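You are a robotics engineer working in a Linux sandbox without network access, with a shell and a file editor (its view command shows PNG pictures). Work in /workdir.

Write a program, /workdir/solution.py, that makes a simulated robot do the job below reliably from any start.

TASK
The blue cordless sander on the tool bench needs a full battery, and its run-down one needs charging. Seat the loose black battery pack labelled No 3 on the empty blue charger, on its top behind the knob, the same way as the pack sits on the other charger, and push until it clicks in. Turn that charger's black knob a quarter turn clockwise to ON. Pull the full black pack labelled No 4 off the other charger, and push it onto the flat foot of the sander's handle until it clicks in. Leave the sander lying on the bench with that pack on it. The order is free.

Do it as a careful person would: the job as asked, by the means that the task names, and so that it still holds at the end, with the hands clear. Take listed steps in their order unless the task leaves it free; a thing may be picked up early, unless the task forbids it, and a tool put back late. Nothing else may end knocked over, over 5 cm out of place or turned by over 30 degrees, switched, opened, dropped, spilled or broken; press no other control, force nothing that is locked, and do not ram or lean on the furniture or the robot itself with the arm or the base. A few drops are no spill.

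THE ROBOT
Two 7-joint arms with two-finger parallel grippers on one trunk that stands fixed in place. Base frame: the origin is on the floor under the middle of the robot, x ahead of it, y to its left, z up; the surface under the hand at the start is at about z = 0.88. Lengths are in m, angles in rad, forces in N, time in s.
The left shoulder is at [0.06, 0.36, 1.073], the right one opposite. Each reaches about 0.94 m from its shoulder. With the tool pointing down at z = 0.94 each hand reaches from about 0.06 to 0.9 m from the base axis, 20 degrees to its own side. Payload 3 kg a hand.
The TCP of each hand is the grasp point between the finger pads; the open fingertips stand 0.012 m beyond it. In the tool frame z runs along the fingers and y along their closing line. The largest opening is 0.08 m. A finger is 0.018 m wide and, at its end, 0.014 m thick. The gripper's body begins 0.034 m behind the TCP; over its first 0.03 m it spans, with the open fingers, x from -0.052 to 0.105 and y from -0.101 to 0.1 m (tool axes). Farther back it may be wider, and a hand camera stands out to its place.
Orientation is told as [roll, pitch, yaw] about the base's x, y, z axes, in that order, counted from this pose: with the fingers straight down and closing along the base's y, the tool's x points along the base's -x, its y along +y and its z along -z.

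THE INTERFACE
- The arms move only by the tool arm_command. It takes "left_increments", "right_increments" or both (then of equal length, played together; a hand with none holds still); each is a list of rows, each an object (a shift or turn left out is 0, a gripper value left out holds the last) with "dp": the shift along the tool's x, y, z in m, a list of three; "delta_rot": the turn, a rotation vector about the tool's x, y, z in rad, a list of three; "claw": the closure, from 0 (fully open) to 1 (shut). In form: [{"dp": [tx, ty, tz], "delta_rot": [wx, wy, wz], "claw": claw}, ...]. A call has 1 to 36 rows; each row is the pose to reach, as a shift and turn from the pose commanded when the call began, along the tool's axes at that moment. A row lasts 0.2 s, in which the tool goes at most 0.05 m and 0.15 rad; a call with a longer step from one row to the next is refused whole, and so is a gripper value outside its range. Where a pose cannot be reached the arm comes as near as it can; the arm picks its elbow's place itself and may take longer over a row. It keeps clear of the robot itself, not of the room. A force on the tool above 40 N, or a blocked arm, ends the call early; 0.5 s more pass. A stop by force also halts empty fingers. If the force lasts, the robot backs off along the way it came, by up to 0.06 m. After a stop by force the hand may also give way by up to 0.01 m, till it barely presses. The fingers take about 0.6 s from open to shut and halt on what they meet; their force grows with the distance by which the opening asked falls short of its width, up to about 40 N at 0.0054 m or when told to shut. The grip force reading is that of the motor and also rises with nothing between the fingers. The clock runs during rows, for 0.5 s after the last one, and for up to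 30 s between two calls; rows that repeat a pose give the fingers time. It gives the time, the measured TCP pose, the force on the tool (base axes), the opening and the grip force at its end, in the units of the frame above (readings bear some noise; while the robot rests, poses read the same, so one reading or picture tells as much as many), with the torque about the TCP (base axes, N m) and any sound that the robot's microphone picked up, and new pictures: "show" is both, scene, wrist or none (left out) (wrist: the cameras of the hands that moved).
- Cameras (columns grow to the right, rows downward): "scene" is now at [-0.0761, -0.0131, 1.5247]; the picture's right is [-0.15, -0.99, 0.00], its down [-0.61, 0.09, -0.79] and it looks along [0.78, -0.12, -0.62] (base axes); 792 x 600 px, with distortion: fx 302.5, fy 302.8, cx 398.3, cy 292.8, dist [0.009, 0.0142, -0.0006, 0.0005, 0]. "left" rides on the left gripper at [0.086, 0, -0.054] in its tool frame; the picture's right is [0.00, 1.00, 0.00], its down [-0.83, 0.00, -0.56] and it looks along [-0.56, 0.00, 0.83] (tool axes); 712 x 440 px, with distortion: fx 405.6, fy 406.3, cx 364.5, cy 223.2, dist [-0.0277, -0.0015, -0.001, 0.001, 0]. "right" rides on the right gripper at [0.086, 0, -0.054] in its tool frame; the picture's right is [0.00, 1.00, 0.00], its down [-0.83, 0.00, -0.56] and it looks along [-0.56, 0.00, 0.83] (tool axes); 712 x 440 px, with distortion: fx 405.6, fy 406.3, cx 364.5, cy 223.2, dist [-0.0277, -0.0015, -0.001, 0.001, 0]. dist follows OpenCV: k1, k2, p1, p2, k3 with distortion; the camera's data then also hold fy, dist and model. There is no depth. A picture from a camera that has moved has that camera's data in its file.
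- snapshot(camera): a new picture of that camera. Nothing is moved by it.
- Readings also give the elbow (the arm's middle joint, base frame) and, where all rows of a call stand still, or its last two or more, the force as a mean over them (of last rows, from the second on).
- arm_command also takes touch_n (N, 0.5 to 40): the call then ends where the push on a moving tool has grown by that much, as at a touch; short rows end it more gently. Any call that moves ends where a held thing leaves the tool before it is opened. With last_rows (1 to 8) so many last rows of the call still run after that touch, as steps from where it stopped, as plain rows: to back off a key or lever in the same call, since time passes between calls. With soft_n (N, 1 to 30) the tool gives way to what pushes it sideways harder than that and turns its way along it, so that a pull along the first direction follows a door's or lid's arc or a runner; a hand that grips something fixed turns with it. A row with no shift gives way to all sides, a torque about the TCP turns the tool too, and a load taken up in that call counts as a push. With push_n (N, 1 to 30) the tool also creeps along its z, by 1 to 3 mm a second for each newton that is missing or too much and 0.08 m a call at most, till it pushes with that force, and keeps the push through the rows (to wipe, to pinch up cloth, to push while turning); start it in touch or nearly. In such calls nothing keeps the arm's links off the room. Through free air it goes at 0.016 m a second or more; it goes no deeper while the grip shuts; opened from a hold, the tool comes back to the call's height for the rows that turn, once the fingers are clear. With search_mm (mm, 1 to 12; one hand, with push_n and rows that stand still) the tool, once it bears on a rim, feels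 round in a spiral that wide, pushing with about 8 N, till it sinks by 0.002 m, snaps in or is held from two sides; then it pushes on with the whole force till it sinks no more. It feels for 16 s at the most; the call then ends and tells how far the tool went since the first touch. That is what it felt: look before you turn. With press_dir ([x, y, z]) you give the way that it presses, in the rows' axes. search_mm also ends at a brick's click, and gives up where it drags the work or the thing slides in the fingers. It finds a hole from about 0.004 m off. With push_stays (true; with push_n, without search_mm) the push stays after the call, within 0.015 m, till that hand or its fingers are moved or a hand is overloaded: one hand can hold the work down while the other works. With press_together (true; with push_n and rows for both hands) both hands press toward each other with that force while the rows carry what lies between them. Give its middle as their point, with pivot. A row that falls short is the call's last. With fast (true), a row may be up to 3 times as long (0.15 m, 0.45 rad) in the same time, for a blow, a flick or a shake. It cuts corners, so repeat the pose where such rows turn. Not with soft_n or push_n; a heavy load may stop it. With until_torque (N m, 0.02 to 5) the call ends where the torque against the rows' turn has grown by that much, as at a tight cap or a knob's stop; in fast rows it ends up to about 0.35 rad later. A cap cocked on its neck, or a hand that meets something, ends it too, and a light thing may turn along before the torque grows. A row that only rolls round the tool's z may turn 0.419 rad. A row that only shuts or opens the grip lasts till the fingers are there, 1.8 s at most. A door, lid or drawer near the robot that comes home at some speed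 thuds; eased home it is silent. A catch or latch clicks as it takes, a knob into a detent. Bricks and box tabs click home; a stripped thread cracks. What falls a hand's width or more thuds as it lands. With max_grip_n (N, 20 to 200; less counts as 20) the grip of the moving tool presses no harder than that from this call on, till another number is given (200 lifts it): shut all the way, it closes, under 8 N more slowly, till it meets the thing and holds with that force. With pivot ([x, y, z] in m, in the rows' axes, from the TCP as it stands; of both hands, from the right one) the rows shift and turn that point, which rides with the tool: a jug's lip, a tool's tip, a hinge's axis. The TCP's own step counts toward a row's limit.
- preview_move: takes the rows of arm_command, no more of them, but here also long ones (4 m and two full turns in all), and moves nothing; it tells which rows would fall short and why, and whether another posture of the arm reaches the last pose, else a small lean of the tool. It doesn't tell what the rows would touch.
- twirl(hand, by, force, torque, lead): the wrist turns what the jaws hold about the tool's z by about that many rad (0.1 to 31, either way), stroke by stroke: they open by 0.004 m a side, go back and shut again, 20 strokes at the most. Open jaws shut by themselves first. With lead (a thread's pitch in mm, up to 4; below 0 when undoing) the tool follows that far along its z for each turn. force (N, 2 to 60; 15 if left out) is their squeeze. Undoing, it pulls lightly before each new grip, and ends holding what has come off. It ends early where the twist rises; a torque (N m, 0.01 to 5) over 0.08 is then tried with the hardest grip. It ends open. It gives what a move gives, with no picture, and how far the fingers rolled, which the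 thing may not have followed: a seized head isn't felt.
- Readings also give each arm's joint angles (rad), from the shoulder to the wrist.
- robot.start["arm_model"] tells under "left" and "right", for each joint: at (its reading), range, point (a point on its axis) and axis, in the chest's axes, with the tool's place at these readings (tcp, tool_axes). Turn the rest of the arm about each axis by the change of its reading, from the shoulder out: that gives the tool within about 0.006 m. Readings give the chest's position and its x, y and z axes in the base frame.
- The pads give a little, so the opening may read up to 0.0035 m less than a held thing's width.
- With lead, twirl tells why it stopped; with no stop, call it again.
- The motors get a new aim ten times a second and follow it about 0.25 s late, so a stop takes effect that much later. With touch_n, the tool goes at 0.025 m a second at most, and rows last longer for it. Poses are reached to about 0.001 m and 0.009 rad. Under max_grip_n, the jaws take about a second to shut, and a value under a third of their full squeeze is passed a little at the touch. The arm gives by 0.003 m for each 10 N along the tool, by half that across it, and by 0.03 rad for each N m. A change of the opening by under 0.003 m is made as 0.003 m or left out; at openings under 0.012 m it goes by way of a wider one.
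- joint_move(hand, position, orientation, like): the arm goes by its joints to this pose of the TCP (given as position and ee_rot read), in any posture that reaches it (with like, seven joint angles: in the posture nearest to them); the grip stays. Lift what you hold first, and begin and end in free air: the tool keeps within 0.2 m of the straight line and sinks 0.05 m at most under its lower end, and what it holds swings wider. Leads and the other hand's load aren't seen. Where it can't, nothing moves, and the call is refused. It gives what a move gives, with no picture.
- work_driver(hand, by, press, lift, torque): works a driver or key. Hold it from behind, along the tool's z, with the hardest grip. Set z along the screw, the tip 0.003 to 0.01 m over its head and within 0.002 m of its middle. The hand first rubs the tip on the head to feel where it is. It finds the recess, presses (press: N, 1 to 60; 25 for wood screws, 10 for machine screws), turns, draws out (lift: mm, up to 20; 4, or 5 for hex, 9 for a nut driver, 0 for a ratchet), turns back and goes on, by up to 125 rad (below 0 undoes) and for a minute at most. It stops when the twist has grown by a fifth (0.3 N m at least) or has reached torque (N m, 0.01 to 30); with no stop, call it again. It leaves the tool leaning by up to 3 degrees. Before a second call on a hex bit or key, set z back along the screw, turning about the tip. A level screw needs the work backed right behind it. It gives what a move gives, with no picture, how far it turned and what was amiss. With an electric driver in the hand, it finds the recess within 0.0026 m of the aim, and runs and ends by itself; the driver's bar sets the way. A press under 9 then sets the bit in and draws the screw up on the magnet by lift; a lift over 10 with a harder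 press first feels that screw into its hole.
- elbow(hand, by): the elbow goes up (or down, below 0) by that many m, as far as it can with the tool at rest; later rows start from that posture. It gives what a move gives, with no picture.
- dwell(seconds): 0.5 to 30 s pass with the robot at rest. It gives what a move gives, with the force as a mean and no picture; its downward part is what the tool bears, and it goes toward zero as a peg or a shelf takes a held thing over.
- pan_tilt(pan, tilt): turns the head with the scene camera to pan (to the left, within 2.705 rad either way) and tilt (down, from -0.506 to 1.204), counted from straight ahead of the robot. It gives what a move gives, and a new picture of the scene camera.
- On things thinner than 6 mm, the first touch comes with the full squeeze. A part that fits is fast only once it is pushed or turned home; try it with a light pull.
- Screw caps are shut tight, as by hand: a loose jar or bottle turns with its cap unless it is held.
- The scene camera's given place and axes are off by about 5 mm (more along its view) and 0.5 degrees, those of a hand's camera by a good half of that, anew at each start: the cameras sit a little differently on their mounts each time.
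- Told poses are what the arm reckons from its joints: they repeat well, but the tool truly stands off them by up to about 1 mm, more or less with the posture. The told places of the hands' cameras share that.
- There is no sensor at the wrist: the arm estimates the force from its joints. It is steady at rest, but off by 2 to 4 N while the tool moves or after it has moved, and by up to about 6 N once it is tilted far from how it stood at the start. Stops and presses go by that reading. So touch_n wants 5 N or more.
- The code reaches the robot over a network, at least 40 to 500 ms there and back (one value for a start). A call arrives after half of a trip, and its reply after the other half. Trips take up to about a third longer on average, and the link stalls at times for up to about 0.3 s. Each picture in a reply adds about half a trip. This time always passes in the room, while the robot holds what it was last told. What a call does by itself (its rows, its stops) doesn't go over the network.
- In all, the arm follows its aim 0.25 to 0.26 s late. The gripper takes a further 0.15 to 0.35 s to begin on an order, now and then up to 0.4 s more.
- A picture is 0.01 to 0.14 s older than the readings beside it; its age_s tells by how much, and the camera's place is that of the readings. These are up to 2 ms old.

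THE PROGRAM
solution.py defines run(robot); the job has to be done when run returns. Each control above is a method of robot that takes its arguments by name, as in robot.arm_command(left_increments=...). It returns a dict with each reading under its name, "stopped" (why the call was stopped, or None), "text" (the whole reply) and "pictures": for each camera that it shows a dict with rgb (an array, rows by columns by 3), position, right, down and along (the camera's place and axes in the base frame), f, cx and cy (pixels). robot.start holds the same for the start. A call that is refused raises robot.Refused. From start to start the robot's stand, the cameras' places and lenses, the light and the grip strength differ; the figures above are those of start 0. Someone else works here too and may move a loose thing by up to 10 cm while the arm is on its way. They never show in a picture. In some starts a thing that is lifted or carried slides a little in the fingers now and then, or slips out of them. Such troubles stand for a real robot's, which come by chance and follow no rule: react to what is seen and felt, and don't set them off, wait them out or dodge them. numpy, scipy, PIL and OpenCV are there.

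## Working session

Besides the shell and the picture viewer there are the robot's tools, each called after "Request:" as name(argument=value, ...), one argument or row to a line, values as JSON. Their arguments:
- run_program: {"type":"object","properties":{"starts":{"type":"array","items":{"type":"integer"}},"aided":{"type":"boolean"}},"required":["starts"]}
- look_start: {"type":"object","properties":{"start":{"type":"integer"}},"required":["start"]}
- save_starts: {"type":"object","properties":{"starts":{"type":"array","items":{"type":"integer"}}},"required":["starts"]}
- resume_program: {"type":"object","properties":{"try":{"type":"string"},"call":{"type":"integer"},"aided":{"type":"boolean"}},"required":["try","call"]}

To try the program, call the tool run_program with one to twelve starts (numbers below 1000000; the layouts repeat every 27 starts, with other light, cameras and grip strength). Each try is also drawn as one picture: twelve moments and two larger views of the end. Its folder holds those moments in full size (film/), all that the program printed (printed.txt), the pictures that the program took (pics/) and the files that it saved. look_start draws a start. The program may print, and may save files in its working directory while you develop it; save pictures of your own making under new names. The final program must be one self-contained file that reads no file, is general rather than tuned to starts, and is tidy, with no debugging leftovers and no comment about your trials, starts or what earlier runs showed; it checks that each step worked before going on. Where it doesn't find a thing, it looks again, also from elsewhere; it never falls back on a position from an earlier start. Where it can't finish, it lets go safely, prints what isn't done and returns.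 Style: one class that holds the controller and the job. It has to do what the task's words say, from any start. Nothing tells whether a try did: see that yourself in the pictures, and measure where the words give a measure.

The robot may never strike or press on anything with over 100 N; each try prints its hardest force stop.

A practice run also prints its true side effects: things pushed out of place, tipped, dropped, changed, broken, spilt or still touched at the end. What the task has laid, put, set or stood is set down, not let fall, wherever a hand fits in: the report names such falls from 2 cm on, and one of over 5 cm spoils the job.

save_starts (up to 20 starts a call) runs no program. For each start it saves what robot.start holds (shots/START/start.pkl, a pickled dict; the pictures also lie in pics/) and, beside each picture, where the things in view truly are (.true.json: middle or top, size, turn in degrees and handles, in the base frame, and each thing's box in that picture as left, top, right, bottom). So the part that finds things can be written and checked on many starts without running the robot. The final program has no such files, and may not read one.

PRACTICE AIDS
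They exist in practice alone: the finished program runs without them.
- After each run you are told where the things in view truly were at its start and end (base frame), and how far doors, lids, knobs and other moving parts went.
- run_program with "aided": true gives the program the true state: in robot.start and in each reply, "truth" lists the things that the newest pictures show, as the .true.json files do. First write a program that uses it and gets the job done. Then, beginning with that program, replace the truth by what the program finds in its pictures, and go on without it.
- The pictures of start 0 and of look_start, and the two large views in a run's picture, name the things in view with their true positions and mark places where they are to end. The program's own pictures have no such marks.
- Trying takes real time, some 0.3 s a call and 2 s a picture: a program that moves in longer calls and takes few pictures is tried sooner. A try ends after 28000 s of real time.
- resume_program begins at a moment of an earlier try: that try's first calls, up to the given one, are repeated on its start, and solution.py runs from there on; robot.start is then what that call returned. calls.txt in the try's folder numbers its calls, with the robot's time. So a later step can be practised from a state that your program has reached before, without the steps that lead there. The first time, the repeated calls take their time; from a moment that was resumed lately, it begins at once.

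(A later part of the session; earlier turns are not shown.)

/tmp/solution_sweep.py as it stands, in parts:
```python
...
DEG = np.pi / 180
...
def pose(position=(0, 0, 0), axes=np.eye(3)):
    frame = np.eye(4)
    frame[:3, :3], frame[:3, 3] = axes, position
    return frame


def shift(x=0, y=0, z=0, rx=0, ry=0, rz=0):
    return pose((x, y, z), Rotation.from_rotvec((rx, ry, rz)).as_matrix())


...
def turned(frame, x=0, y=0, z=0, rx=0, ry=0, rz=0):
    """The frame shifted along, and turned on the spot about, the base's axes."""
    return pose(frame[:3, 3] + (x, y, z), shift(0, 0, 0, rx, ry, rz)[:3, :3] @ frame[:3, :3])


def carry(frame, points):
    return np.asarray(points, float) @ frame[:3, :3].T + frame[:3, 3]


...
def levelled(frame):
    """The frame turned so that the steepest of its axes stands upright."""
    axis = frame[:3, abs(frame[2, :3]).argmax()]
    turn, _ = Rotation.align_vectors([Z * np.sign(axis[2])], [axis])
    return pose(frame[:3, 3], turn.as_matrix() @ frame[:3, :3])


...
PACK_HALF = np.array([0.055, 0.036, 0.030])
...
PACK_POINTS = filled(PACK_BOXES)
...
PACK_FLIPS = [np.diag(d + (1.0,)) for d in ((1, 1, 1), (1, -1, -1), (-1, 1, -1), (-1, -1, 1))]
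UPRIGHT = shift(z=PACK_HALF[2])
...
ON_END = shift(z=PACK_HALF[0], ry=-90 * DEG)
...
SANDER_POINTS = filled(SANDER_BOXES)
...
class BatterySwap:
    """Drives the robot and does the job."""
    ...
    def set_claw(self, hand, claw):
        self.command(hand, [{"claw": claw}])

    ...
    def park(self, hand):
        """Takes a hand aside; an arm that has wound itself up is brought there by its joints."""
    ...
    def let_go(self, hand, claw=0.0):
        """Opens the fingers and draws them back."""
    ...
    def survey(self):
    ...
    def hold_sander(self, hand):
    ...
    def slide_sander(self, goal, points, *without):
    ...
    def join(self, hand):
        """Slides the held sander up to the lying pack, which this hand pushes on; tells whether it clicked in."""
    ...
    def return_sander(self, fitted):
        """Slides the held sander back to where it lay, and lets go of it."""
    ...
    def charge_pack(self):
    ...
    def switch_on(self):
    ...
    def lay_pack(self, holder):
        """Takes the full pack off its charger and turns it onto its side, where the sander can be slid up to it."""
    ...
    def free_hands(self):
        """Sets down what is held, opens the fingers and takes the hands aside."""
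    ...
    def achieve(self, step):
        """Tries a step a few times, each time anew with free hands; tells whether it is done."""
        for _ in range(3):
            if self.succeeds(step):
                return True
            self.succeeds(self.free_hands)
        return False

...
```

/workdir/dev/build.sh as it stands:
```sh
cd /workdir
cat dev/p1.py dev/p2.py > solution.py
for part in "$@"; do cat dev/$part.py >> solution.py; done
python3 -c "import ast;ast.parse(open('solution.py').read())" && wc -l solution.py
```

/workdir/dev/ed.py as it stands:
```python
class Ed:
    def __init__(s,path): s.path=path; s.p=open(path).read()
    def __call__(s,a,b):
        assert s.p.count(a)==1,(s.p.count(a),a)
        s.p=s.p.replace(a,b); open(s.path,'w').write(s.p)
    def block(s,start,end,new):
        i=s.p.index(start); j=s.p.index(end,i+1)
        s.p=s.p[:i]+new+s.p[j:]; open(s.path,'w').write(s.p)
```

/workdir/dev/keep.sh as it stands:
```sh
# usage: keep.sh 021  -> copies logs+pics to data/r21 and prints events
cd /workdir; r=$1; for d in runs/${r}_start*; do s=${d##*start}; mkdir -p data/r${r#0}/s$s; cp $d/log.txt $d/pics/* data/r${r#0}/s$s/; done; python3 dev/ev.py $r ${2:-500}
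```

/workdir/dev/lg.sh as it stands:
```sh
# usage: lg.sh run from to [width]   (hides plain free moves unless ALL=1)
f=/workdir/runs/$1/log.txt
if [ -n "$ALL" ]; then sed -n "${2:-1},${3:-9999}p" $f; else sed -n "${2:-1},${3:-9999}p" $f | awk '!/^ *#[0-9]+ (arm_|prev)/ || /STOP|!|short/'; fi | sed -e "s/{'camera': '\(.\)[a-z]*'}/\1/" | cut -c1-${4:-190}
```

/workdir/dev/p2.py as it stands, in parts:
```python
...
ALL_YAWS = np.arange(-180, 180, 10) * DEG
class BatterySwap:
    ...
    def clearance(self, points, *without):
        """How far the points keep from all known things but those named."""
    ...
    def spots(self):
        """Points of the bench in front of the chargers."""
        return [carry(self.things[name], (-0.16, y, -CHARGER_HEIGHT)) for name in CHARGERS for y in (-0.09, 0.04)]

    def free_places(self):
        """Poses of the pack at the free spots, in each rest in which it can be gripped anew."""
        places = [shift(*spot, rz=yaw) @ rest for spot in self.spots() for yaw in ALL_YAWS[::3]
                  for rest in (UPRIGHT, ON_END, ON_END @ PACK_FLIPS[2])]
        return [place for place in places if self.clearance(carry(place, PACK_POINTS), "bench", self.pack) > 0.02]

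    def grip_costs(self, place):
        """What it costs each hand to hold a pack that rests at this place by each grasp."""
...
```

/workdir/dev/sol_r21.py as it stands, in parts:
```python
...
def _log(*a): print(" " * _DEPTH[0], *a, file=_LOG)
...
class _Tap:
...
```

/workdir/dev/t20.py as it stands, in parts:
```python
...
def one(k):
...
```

```bash
cd /workdir && python3 - <<'E'
import sys; sys.path.insert(0,'dev')
from ed import Ed
e=Ed('dev/p2.py')
e.block('    def free_places(self):','    def grip_costs(self','''    def free_places(self):
        """Poses of the pack at the free spots, in the rests in which it can be gripped anew and in its present one."""
        rests, lying = [UPRIGHT, ON_END, ON_END @ PACK_FLIPS[2]], levelled(self.things[self.pack])[:3, :3]
        if all(rest[2, :3] @ lying[2] < 0.5 for rest in rests):
            rests.append(pose(abs(lying[2]) @ PACK_HALF * Z, lying))
        places = [shift(*spot, rz=yaw) @ rest for spot, yaw, rest in product(self.spots(), ALL_YAWS[::3], rests)]
        return [place for place in places if self.clearance(carry(place, PACK_POINTS), "bench", self.pack) > 0.02]

''')
e('''        ways = [(spot - pack[:3, 3]) * (1, 1, 0) * part for spot in self.spots() for part in (0.25, 0.5, 0.75, 1)]
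''','''        ways = [(spot - pack[:3, 3]) * axes * part
                for spot, axes, part in product(self.spots(), (X + Y, X), (0.25, 0.5, 0.75, 1))]
''')
E
sh dev/build.sh; time OMP_NUM_THREADS=1 python3 dev/t20.py 53 62 68 81
```

```text
1273 solution.py
4 ok 3 drags 0 steps [1 0 0 2 1]
False 81 pack No 3 0 <652.4 -230.4 910.0|180.0 0.0 63.3> []
real	1m7.576s
user	1m7.140s
sys	0m0.329s
```

```bash
cd /workdir && cat > dev/x5.py <<'E'


# ================================================================ DEV: staged misses and a displaced sander
def _staged(robot):
    global SEAT_TRIES, FOOT_TRIES
    job = BatterySwap(robot)
    job.survey()
    layout = int(round((job.things["empty charger"][1, 3] + 0.065) / 0.05))
    SEAT_TRIES = [[(0.007, 0)], [(0, 0.007)], [(-0.005, -0.005)]][layout] + SEAT_TRIES
    FOOT_TRIES = ((0.009, -0.009, 0.006)[layout], *FOOT_TRIES)
    job.charge_pack(); job.switch_on()
    job.pack = "pack No 4"; job.lay_pack("right")
    old = job.things["sander"]
    x, y, yaw = [(-0.06, -0.07, 18), (0.03, 0.09, -15), (-0.095, 0.0, -15)][layout]
    _log("SCENE", x, y, yaw)
    job.hold_sander("right")
    job.slide_sander(turned(old @ shift(.112, .05), x, y, rz=yaw * DEG) @ shift(-.112, -.05), SANDER_POINTS)
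    job.let_go("right", 0.2); job.set_claw("right", 0.0); job.park("right")
    job.things["sander"], job.home = old, None
    _log("RELEASED")
    job.hold_sander("right")
    job.return_sander(job.join("left"))
    print(job.achieve(job.fit_sander))
    job.free_hands()
def run(robot):
    try: _staged(_Tap(robot))
    except Exception:
        _log(_tb.format_exc()); print(_tb.format_exc().strip().split("\n")[-1])
E
sh dev/build.sh trace x5
```

```text
1382 solution.py
```

Request:
run_program(
  starts=[0,1,2],
  aided=true,
)

```text
start 0: the program ran to its end; ended at 688 s after 329 calls; force stops 2, the hardest at 41 N; side effects: orbital was pushed out of place; picture: runs/023_start0/film.png
truly, at the start (base frame, m): right battery charger middle [0.75, -0.03, 1.055], turned -90.0 degrees; right battery charger switch middle [0.54, -0.065, 0.945], turned to 0.0 degrees (shut 0.0, open 90.0); left battery charger middle [0.75, 0.23, 1.055], turned -90.0 degrees; cordless sander middle [0.528, -0.39, 0.916], turned -90.0 degrees
truly, at the end (base frame, m): right battery charger middle [0.75, -0.03, 1.055], turned -90.0 degrees; right battery charger switch middle [0.54, -0.065, 0.945], turned to 90.0 degrees (shut 0.0, open 90.0); left battery charger middle [0.75, 0.23, 1.055], turned -90.0 degrees; cordless sander middle [0.49, -0.464, 0.916], turned -76.0 degrees; battery pack middle [0.363, -0.547, 0.916], turned -76.0 degrees; cordless sander trigger middle [0.489, -0.486, 0.916], slid to -0.0 (shut 0.0, open 0.006)
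truly, parts that move: right battery charger switch turns from 0 (shut) to 90 (open) degrees: 0 at the start, 0 to 90 on the way, 90 at the end; cordless sander trigger slides from 0 (shut) to 6 (open) mm: -0 at the start, -0 to -0 on the way, -0 at the end; left battery charger switch turns from 0 (shut) to 90 (open) degrees: 90 at the start, 90 to 90 on the way, 90 at the end; drivers drawer slides from 0 (shut) to 337 (open) mm: 0 at the start, 0 to 0 on the way, 0 at the end; spanners drawer slides from 0 (shut) to 337 (open) mm: 0 at the start, 0 to 0 on the way, 0 at the end; first screw cabinet drawer slides from 0 (shut) to 120 (open) mm: -0 at the start, -0 to -0 on the way, -0 at the end
True

start 1: the program ran to its end; ended at 505 s after 292 calls; force stops 2, the hardest at 40 N; side effects: orbital was pushed out of place; picture: runs/023_start1/film.png
truly, at the start (base frame, m): right battery charger middle [0.75, 0.07, 1.055], turned -90.0 degrees; right battery charger switch middle [0.54, 0.035, 0.945], turned to 0.0 degrees (shut 0.0, open 90.0); left battery charger middle [0.75, 0.33, 1.055], turned -90.0 degrees; cordless sander middle [0.528, -0.29, 0.916], turned -90.0 degrees
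truly, at the end (base frame, m): right battery charger middle [0.75, 0.07, 1.055], turned -90.0 degrees; right battery charger switch middle [0.54, 0.035, 0.945], turned to 90.0 degrees (shut 0.0, open 90.0); left battery charger middle [0.75, 0.33, 1.055], turned -90.0 degrees; cordless sander middle [0.408, -0.341, 0.916], turned -109.0 degrees; cordless sander trigger middle [0.395, -0.359, 0.916], slid to -0.0 (shut 0.0, open 0.006); battery pack middle [0.257, -0.341, 0.916], turned -109.0 degrees; left battery charger switch middle [0.54, 0.295, 0.945], turned to 90.0 degrees (shut 0.0, open 90.0); reveal board middle [0.46, -0.73, 0.891], turned -88.0 degrees
truly, parts that move: right battery charger switch turns from 0 (shut) to 90 (open) degrees: 0 at the start, 0 to 90 on the way, 90 at the end; left battery charger switch turns from 0 (shut) to 90 (open) degrees: 90 at the start, 90 to 90 on the way, 90 at the end; cordless sander trigger slides from 0 (shut) to 6 (open) mm: -0 at the start, -0 to -0 on the way, -0 at the end; drivers drawer slides from 0 (shut) to 337 (open) mm: 0 at the start, 0 to 0 on the way, 0 at the end; spanners drawer slides from 0 (shut) to 337 (open) mm: 0 at the start, 0 to 0 on the way, 0 at the end; first screw cabinet drawer slides from 0 (shut) to 120 (open) mm: -0 at the start, -0 to -0 on the way, -0 at the end
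True

start 2: the program ran to its end; ended at 826 s after 452 calls; force stops 3, the hardest at 41 N; side effects: orbital was pushed out of place; picture: runs/023_start2/film.png
truly, at the start (base frame, m): right battery charger middle [0.75, 0.02, 1.055], turned -90.0 degrees; right battery charger switch middle [0.54, -0.015, 0.945], turned to 0.0 degrees (shut 0.0, open 90.0); left battery charger middle [0.75, 0.28, 1.055], turned -90.0 degrees; cordless sander middle [0.528, -0.34, 0.916], turned -90.0 degrees
truly, at the end (base frame, m): right battery charger middle [0.75, 0.02, 1.055], turned -90.0 degrees; right battery charger switch middle [0.54, -0.015, 0.945], turned to 90.0 degrees (shut 0.0, open 90.0); left battery charger middle [0.75, 0.28, 1.055], turned -90.0 degrees; cordless sander middle [0.594, -0.268, 0.916], turned -107.0 degrees; battery pack middle [0.442, -0.273, 0.916], turned -107.0 degrees
truly, parts that move: right battery charger switch turns from 0 (shut) to 90 (open) degrees: 0 at the start, 0 to 90 on the way, 90 at the end; cordless sander trigger slides from 0 (shut) to 6 (open) mm: -0 at the start, -0 to -0 on the way, -0 at the end; left battery charger switch turns from 0 (shut) to 90 (open) degrees: 90 at the start, 90 to 90 on the way, 90 at the end; drivers drawer slides from 0 (shut) to 337 (open) mm: 0 at the start, 0 to 0 on the way, 0 at the end; spanners drawer slides from 0 (shut) to 337 (open) mm: 0 at the start, 0 to 0 on the way, 0 at the end; first screw cabinet drawer slides from 0 (shut) to 120 (open) mm: -0 at the start, -0 to -0 on the way, -0 at the end; seventh screw cabinet drawer slides from 0 (shut) to 120 (open) mm: 0 at the start, 0 to 0 on the way, 0 at the end
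True
```

```bash
cd /workdir; sh dev/keep.sh 023 900; for s in 0 1 2; do echo == $s; grep "Tc(\|RELEASED\|>line_up\|>return_sander\|=join\|=push_on\|>slide_sander" runs/023_start$s/log.txt | sed -e 's/#[0-9]* snap {.camera.: //' | cut -c1-110 | tail -n +2; done
```

```text
start0 r2 P STOP#60[ the force on the tool passed its limit at 40] noclick P | knob | k46 k-42 l20 r5 l29 | hold | hold nofit P STOP#214[ the force on the tool passed its limit at 41] noclick joinF r29 | hold P noclick P joinT
start1 r2 P STOP#60[ the force on the tool passed its limit at 40] noclick P | knob | k46 k-42 l20 STOP#97[ the force on the tool passed its limit at 40] find x l20 r5 GONE find(368 -40 910 y-40 t0) r5 r29 | hold | hold nofit moved P noclick P joinT
start2 r2 P STOP#58[ the force on the tool passed its limit at 40] noclick P | knob | k46 k-44 l20 r5 l29 | hold | hold nofit P STOP#209[ the force on the tool passed its limit at 41] noclick joinF l47 x l44 x r26 | hold moved moved P STOP#317[ the force on the tool passed its limit at 40] noclick joinF l44 find | hold moved P noclick P joinT
== 0
 >slide_sander <378.4 -544.0 916.2|0.0 0.0 18.1>,arr
 RELEASED
  'right'} Tc(378.9 -544.2 916 y18 t90)
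  >slide_sander <406.4 -251.7 916.1|0.0 0.0 -60.0>,arr
  >line_up left,0.009
   'left'} Tc(405.7 -251 917 y-60 t90)
   'left'} Tc(403.7 -229 917 y-60 t90)
   'left'} Tc(403 -229.3 917 y-61 t90)
  =push_on False  
  >line_up left,0
   'left'} Tc(409 -240.3 916 y-61 t90) Tb(386 -219 916 y-151 t90)
 =join False  
 >return_sander False
  >slide_sander <412.5 -246.2 916.2|0.0 0.0 -59.4>,arr
  >slide_sander <380.2 -544.1 916.2|0.0 0.0 17.1>,arr
    'right'} Tc(391.8 -540.3 916 y15 t90) Tb(386 -218 916 y-151 t90)
   >slide_sander <406.4 -251.7 916.1|0.0 0.0 -60.0>,arr
   >line_up left,0.009
    'left'} Tc(405.7 -252 917 y-60 t90)
    'left'} Tc(402.7 -228 917 y-60 t90)
   =push_on False  
   >line_up left,0
    'left'} Tc(403.7 -229 916 y-60 t90) Tb(380 -207 916 y-150 t90)
    'left'} Tc(396.7 -238 917 y-60 t90)
    'left'} Tc(399 -240.3 917 y-61 t90)
   =push_on True  
  =join True  
  >return_sander True
   >slide_sander <393.7 -540.3 916.2|0.0 0.0 14.4>,arr,pack No 4
    'right'} Tc(393.4 -539.6 916 y14 t90) Tb(363 -547 916 y-76 t90)
== 1
 >slide_sander <312.7 -311.3 915.2|0.0 0.0 -14.9>,arr
 RELEASED
  'right'} Tc(314.9 -311.3 916 y-15 t90)
  'right'} Tc(286 -347.9 916 y-18 t90)
   'right'} Tc(284 -351.9 916 y-18 t90)
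  >slide_sander <398.1 -155.2 914.8|0.0 0.0 -75.1>,arr
  >line_up left,0.006
   'left'} Tc(398.7 -154.8 916 y-75 t90)
   'left'} Tc(400.4 -132.4 916 y-76 t90)
  =push_on False  
  >line_up left,0
   'left'} Tc(400.4 -135.4 916 y-76 t90) Tb(386 -108 916 y-166 t90)
   'left'} Tc(394.4 -144.4 917 y-76 t90)
  =push_on True  
 =join True  
 >return_sander True
  >slide_sander <285.7 -352.0 915.2|0.0 0.0 -18.7>,arr,pack No 4
    'right'} Tc(285.8 -351.8 916 y-19 t90) Tb(257 -341 916 y-109 t90)
== 2
 >slide_sander <437.9 -270.9 915.4|0.0 0.0 -15.0>,arr
 RELEASED
  'right'} Tc(437.9 -271.3 916 y-15 t90)
  >slide_sander <405.2 -201.2 915.2|0.0 0.0 -60.1>,arr
  >line_up left,-0.009
   'left'} Tc(407 -202.3 916 y-61 t90)
   'left'} Tc(387.7 -188 916 y-60 t90)
  =push_on False  
  >line_up left,0
   'left'} Tc(394.7 -200 916 y-60 t90) Tb(387 -168 916 y-150 t90)
 =join False  
 >return_sander False
  >slide_sander <398.0 -205.5 915.4|0.0 0.0 -61.1>,arr
  >slide_sander <439.3 -271.9 915.4|0.0 0.0 -15.5>,arr
    'right'} Tc(453.9 -276.3 916 y-15 t90)
   >slide_sander <398.0 -164.2 915.2|0.0 0.0 -75.1>,arr
   >line_up left,-0.009
    'left'} Tc(398.7 -167.8 916 y-75 t90)
    'left'} Tc(384.1 -146.1 916 y-77 t90)
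   =push_on False  
   >line_up left,0
    'left'} Tc(387.1 -158.1 916 y-77 t90) Tb(388 -127 916 y-167 t90)
  =join False  
  >return_sander False
   >slide_sander <388.4 -165.6 915.4|0.0 0.0 -76.3>,arr
   >slide_sander <454.8 -276.4 915.4|0.0 0.0 -15.5>,arr
    'right'} Tc(469.6 -282.2 916 y-16 t90)
   >slide_sander <397.9 -204.2 915.2|0.0 0.0 -75.1>,arr
   >line_up left,-0.009
    'left'} Tc(399.7 -207.8 916 y-75 t90)
    'left'} Tc(385.4 -187.4 916 y-76 t90)
   =push_on False  
   >line_up left,0
    'left'} Tc(385.4 -188.4 916 y-76 t90) Tb(388 -156 916 y-166 t90)
    'left'} Tc(396.4 -192.4 916 y-76 t90)
   =push_on True  
  =join True  
  >return_sander True
   >slide_sander <470.9 -281.9 915.4|0.0 0.0 -16.6>,arr,pack No 4
    'right'} Tc(472.3 -283.1 916 y-17 t90) Tb(442 -273 916 y-107 t90)
```

```bash
cd /workdir && grep -n -B6 "STOP.*passed its limit" data/r23/s0/log.txt | cut -c1-135 | grep "arm_"; echo; grep -n -B1 "sander_stays False" data/r23/s*/log.txt | cut -c1-170; echo; n=$(grep -n ">pick_up left,G47" data/r23/s2/log.txt | cut -d: -f1); ALL=1 sh dev/lg.sh 023_start2 $n $((n+60)) 170 | grep -v "identify_pack\|accept_pack False"
```

```text
95-    #54 arm_  r n2 t118 p[638.0,-30.8,960.6] r[0.2,0.4,89.7] F[0.1,0.0,-5.5] o72.0 q[53,30,-28,98,15,57,-69]
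96-    #55 arm_  r n2 t119 p[638.1,-30.6,960.2] r[0.0,0.2,89.7] F[1.5,0.2,-1.0] o72.0 q[53,29,-28,98,16,57,-69]
97-    #56 arm_  r n2 t120 p[638.4,-30.3,960.1] r[0.0,0.2,89.7] F[-4.0,-1.6,8.1] o72.0 q[53,30,-27,98,16,57,-69]
98-    #57 arm_  r n2 t122 p[638.1,-30.6,959.9] r[-0.1,0.3,89.6] F[-3.1,0.1,11.6] o72.0 q[53,30,-27,98,15,57,-69]
99-    #58 arm_  r n2 t123 p[639.0,-30.4,957.9] r[-0.1,0.2,89.6] F[1.7,0.2,7.0] o72.0 q[53,30,-27,98,16,56,-69]
100-    #59 arm_  r n2 t124 p[638.9,-30.8,956.0] r[0.0,0.2,89.6] F[-2.2,-1.5,15.5] o72.0 q[53,30,-27,98,16,56,-69]
101:    #60 arm_  r n2 t126 p[638.5,-30.8,955.0] r[-0.1,-0.2,89.6] F[-1.1,0.1,-3.0] o72.0 q[53,30,-27,98,16,56,-70] STOP row 2 (right h
351-    #208 arm_  l n2 t451 p[363.5,-178.7,920.0] r[-0.1,-13.7,-60.5] F[-13.6,23.2,1.6] o40.0 q[78,19,-17,122,12,26,-8]
352-    #209 arm_  l n2 t452 p[363.9,-179.4,920.3] r[-0.1,-13.5,-60.5] F[-14.4,25.2,1.3] o40.0 q[78,19,-17,122,12,26,-8]
353-    #210 arm_  l n2 t454 p[363.9,-180.2,918.9] r[-0.1,-13.4,-60.5] F[-15.1,26.7,2.2] o40.0 q[78,20,-17,122,12,26,-8]
354-    #211 arm_  l n2 t455 p[364.6,-180.7,919.2] r[-0.1,-13.4,-60.5] F[-16.2,28.5,1.9] o40.0 q[78,20,-17,122,12,27,-8]
355-    #212 arm_  l n2 t456 p[365.1,-181.8,918.7] r[-0.1,-13.2,-60.5] F[-18.0,30.7,1.6] o40.0 q[78,20,-17,121,12,27,-8]
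356-    #213 arm_  l n2 t457 p[365.6,-182.4,918.3] r[-0.1,-13.2,-60.5] F[-18.9,31.7,2.5] o40.0 q[78,20,-17,121,12,27,-8]
357:    #214 arm_  l n2 t458 p[365.8,-183.1,917.9] r[-0.1,-12.9,-60.6] F[-0.1,-1.7,0.2] o40.0 q[78,20,-17,121,12,27,-8] STOP row 2 (lef

data/r23/s1/log.txt-374-  =fit_sander_edges <316.7 -312.5 915.2|0.0 0.0 -15.5> -> (<298.5 -325.6 918.7|0.0 0.0 -3.5>,0.092)
data/r23/s1/log.txt:375:  =sander_stays False  
--
data/r23/s2/log.txt-461-   =fit_sander_edges <454.8 -276.6 915.4|0.0 0.0 -15.5> -> (<457.4 -267.0 914.8|0.0 0.0 -21.1>,0.364)
data/r23/s2/log.txt:462:   =sander_stays False  
--
data/r23/s2/log.txt-484-   =fit_sander_edges <454.6 -276.6 915.4|0.0 0.0 -15.6> -> (<457.6 -267.1 914.8|0.0 0.0 -21.0>,0.409)
data/r23/s2/log.txt:485:   =sander_stays False  
--
data/r23/s2/log.txt-657-   =fit_sander_edges <470.8 -281.8 915.4|0.0 0.0 -16.6> -> (<473.9 -272.6 914.8|0.0 0.0 -22.3>,0.400)
data/r23/s2/log.txt:658:   =sander_stays False  

   >pick_up left,G47
    #228 arm_  l n20 t433 p[324.9,-105.4,1033.5] r[0.1,-0.2,-129.1] F[-0.6,0.7,0.9] o80.0 q[157,-43,-85,121,-45,71,-37]
    #229 arm_  l n12 t434 p[323.5,-132.1,1023.2] r[0.0,-0.2,-134.3] F[-1.9,1.1,-0.2] o80.0 q[164,-41,-91,117,-44,69,-42] !left hand out of reach,approached as far as the 
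    #230 snap l
    =fit_pack (0.989,<387.2 -169.3 914.2|-90.0 0.0 29.4>)  
    =accept_pack True <387.2 -169.3 915.4|-90.0 0.0 29.4> 
    #231 arm_  l n11 t436 p[323.1,-131.8,1023.1] r[0.1,-0.2,-134.8] F[-0.3,1.3,0.6] o80.0 q[164,-39,-92,118,-42,68,-44] !left hand out of reach,approached as far as the a
    #232 arm_  l n20 t441 p[373.6,486.1,1265.9] r[-0.2,-0.1,-6.8] F[-1.7,0.4,-0.4] o80.0 q[60,-66,-39,121,-38,113,18]
    #233 arm_  l n3 t442 p[376.5,520.1,1279.3] r[0.1,-0.1,0.2] F[-0.4,0.7,-0.6] o80.0 q[58,-64,-40,117,-39,114,19]
   =pick_up False  
   #234 prev  every row is in reach
   #235 prev  every row is in reach
   =plan (left,G44,<382.5 -146.2 915.2|-90.0 0.0 14.9>)  9.0s
   >pick_up left,G44
    #236 arm_  l n20 t456 p[386.2,-71.6,1039.5] r[0.2,-0.2,-129.0] F[-0.6,0.9,-0.5] o80.0 q[150,-45,-85,119,-47,73,-44]
    #237 arm_  l n5 t458 p[387.0,-123.2,1019.1] r[0.0,-0.3,-140.3] F[-1.6,0.1,0.4] o80.0 q[164,-50,-92,111,-52,75,-51] !left hand out of reach,approached as far as the ar
    #238 snap l
    =fit_pack (0.594,<386.3 -169.1 914.4|-90.0 0.0 29.6>)  
    =accept_pack True <386.3 -169.1 915.4|-90.0 0.0 29.6> 
    #239 arm_  l n6 t460 p[386.9,-123.2,1019.0] r[0.0,-0.4,-140.1] F[-0.6,1.9,0.5] o80.0 q[164,-49,-92,111,-51,75,-51] !left hand out of reach,approached as far as the ar
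    #240 arm_  l n20 t465 p[382.0,485.7,1266.4] r[-0.1,-0.4,-7.6] F[-1.5,-0.1,-1.5] o80.0 q[61,-65,-39,120,-39,113,17]
    #241 arm_  l n3 t466 p[381.7,519.3,1280.2] r[0.0,-0.3,-0.5] F[-1.2,-0.1,0.3] o80.0 q[59,-63,-40,116,-40,114,19]
   =pick_up False  
   #242 prev  every row is in reach
   #243 prev  every row is in reach
   =plan (right,G26,<382.6 -106.2 915.2|-90.0 0.0 14.9>)  9.7s
   >pick_up right,G26
    #244 arm_  r n16 t480 p[385.7,-169.4,997.5] r[0.0,0.0,29.5] F[-0.1,-0.2,-0.8] o80.0 q[72,-32,-42,154,-26,53,21]
    #245 snap r
    =fit_pack (1.000,<388.7 -168.5 913.7|-90.0 0.0 29.4>)  
    =accept_pack True <388.7 -168.5 915.4|-90.0 0.0 29.4> 
    #246 arm_  r n1 t481 p[388.5,-169.1,977.5] r[0.0,0.0,29.5] F[0.4,-0.9,0.0] o80.0 q[72,-28,-44,155,-26,49,20]
    #247 arm_ {'touch_n': 8} r n12 t484 p[388.7,-167.8,922.5] r[0.0,0.0,29.5] F[0.5,0.8,-0.8] o80.0 q[75,-19,-48,158,-24,37,18]
    #248 arm_  r n1 t485 p[388.7,-167.6,922.5] r[0.0,0.0,29.5] F[0.1,1.4,-0.9] o60.2 q[75,-19,-48,158,-24,37,18]
    #249 arm_  r n1 t486 p[388.6,-167.7,922.5] r[0.0,-0.1,29.5] F[-1.2,0.6,-0.6] o59.5 q[75,-19,-48,158,-24,37,18]
    #250 arm_  r n9 t488 p[389.1,-167.5,947.3] r[0.0,-0.1,29.5] F[-1.2,-0.7,-6.5] o59.5 q[74,-24,-47,157,-26,43,20]
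    #251 snap r Tb(388 -169 941 y-151 t90)
    =fit_held_pack (0.988,<0.8 -1.4 7.8|90.1 -0.2 179.7>)  
    =well_held True <389.1 -169.1 939.5|-89.9 0.1 29.8> held <0.8 -1.4 7.8|90.1 -0.2 179.7> 
   =pick_up True  
   >set_down <382.6 -106.2 915.2|-90.0 0.0 14.9>
    >hover <382.6 -106.2 915.2|-90.0 0.0 14.9>
     #252 arm_  r n7 t491 p[383.2,-104.6,952.8] r[-0.1,0.0,14.3] F[1.2,2.2,-5.7] o59.5 q[78,-16,-41,152,-16,42,36]
     #253 snap r Tb(382 -105 946 y-166 t90)
     =fit_held_pack (1.000,<0.5 -0.9 7.8|90.2 -0.1 179.6>)  
     =well_held True <382.9 -105.6 945.0|-89.9 0.1 14.7> held <0.5 -0.9 7.8|90.2 -0.1 179.6> 
    =hover True  
    #254 arm_ {'touch_n': 7} r n20 t495 p[383.6,-105.0,922.7] r[-0.1,0.0,14.4] F[0.2,-0.3,-4.3] o59.5 q[79,-11,-42,153,-13,36,33] STOP row 18 (right hand): TOUCH; the com
    >let_go right
     #255 arm_  r n1 t496 p[382.8,-104.8,922.4] r[-0.1,-0.1,14.4] F[-0.4,1.5,-0.2] o80.0 q[79,-11,-42,153,-13,36,33]
     #256 arm_  r n4 t498 p[382.4,-105.0,998.4] r[-0.1,-0.1,14.4] F[-1.4,1.1,-0.3] o80.0 q[74,-22,-36,149,-17,50,37]
  >hold_sander right
   #257 arm_  r n20 t502 p[493.0,-267.0,1018.8] r[0.0,-0.4,143.5] F[-0.2,0.9,0.6] o80.0 q[87,-43,-69,139,-44,67,-98]
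   #258 arm_  r n5 t504 p[511.2,-294.8,1022.4] r[-0.1,-0.4,165.1] F[-0.3,0.1,0.7] o80.0 q[89,-48,-72,136,-48,71,-121]
   #259 snap r Tb(382 -106 916 y-166 t90)
   =fit_sander_edges <454.0 -277.7 915.4|0.0 0.0 -15.0> -> (<454.8 -276.6 915.7|0.0 0.0 -15.5>,0.662)
   =refit_sander True <454.8 -276.6 915.4|0.0 0.0 -15.5> 
   #260 arm_  r n1 t505 p[511.2,-294.7,1022.4] r[0.0,-0.4,165.0] F[-0.2,0.4,1.0] o64.0 q[89,-48,-72,136,-48,71,-121]
   #261 arm_  r n1 t506 p[511.9,-294.4,983.6] r[0.3,0.2,164.6] F[-0.5,-1.8,1.2] o64.0 q[91,-47,-78,138,-52,66,-119]
   #262 snap r
   =fit_sander_edges <454.8 -276.6 915.4|0.0 0.0 -15.5> -> (<454.5 -276.6 915.2|0.0 0.0 -15.5>,0.687)
```

```bash
cd /workdir; ls; ls dev data; wc -l dev/p1.py dev/p2.py; cat dev/build.sh
```

```text
data
dev
log.txt
pics
runs
shots
solution.py
start0
data:
cal.pkl
packset.pkl
prev.pkl
r12
r14
r15
r16
r17
r18
r21
r23
s0
s1
s11
s2
s7
s9

dev:
base.py
build.sh
e1.py
e2.py
e3.py
e4.py
e5.py
e6.py
e7.py
ed.py
ev.py
keep.sh
lg.sh
margins.py
mkset.py
mont.py
p1.py
p1_r14.py
p1_r17.py
p2.py
p2_r14.py
p2_r17.py
pulls.py
replay.py
show.sh
snaps.py
sol_r15.py
sol_r16.py
sol_r18.py
sol_r21.py
t1.py
t10.py
t11.py
t12.py
t13.py
t14.py
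t15.py
t16.py
t17.py
t18.py
t19.py
t2.py
t20.py
t3.py
t4.py
t5.py
t6.py
t7.py
t8.py
t9.py
trace.py
util.py
v0.py
x1.py
x2.py
x3.py
x4.py
x5.py
  433 dev/p1.py
  840 dev/p2.py
 1273 total
cd /workdir
cat dev/p1.py dev/p2.py > solution.py
for part in "$@"; do cat dev/$part.py >> solution.py; done
python3 -c "import ast;ast.parse(open('solution.py').read())" && wc -l solution.py
```

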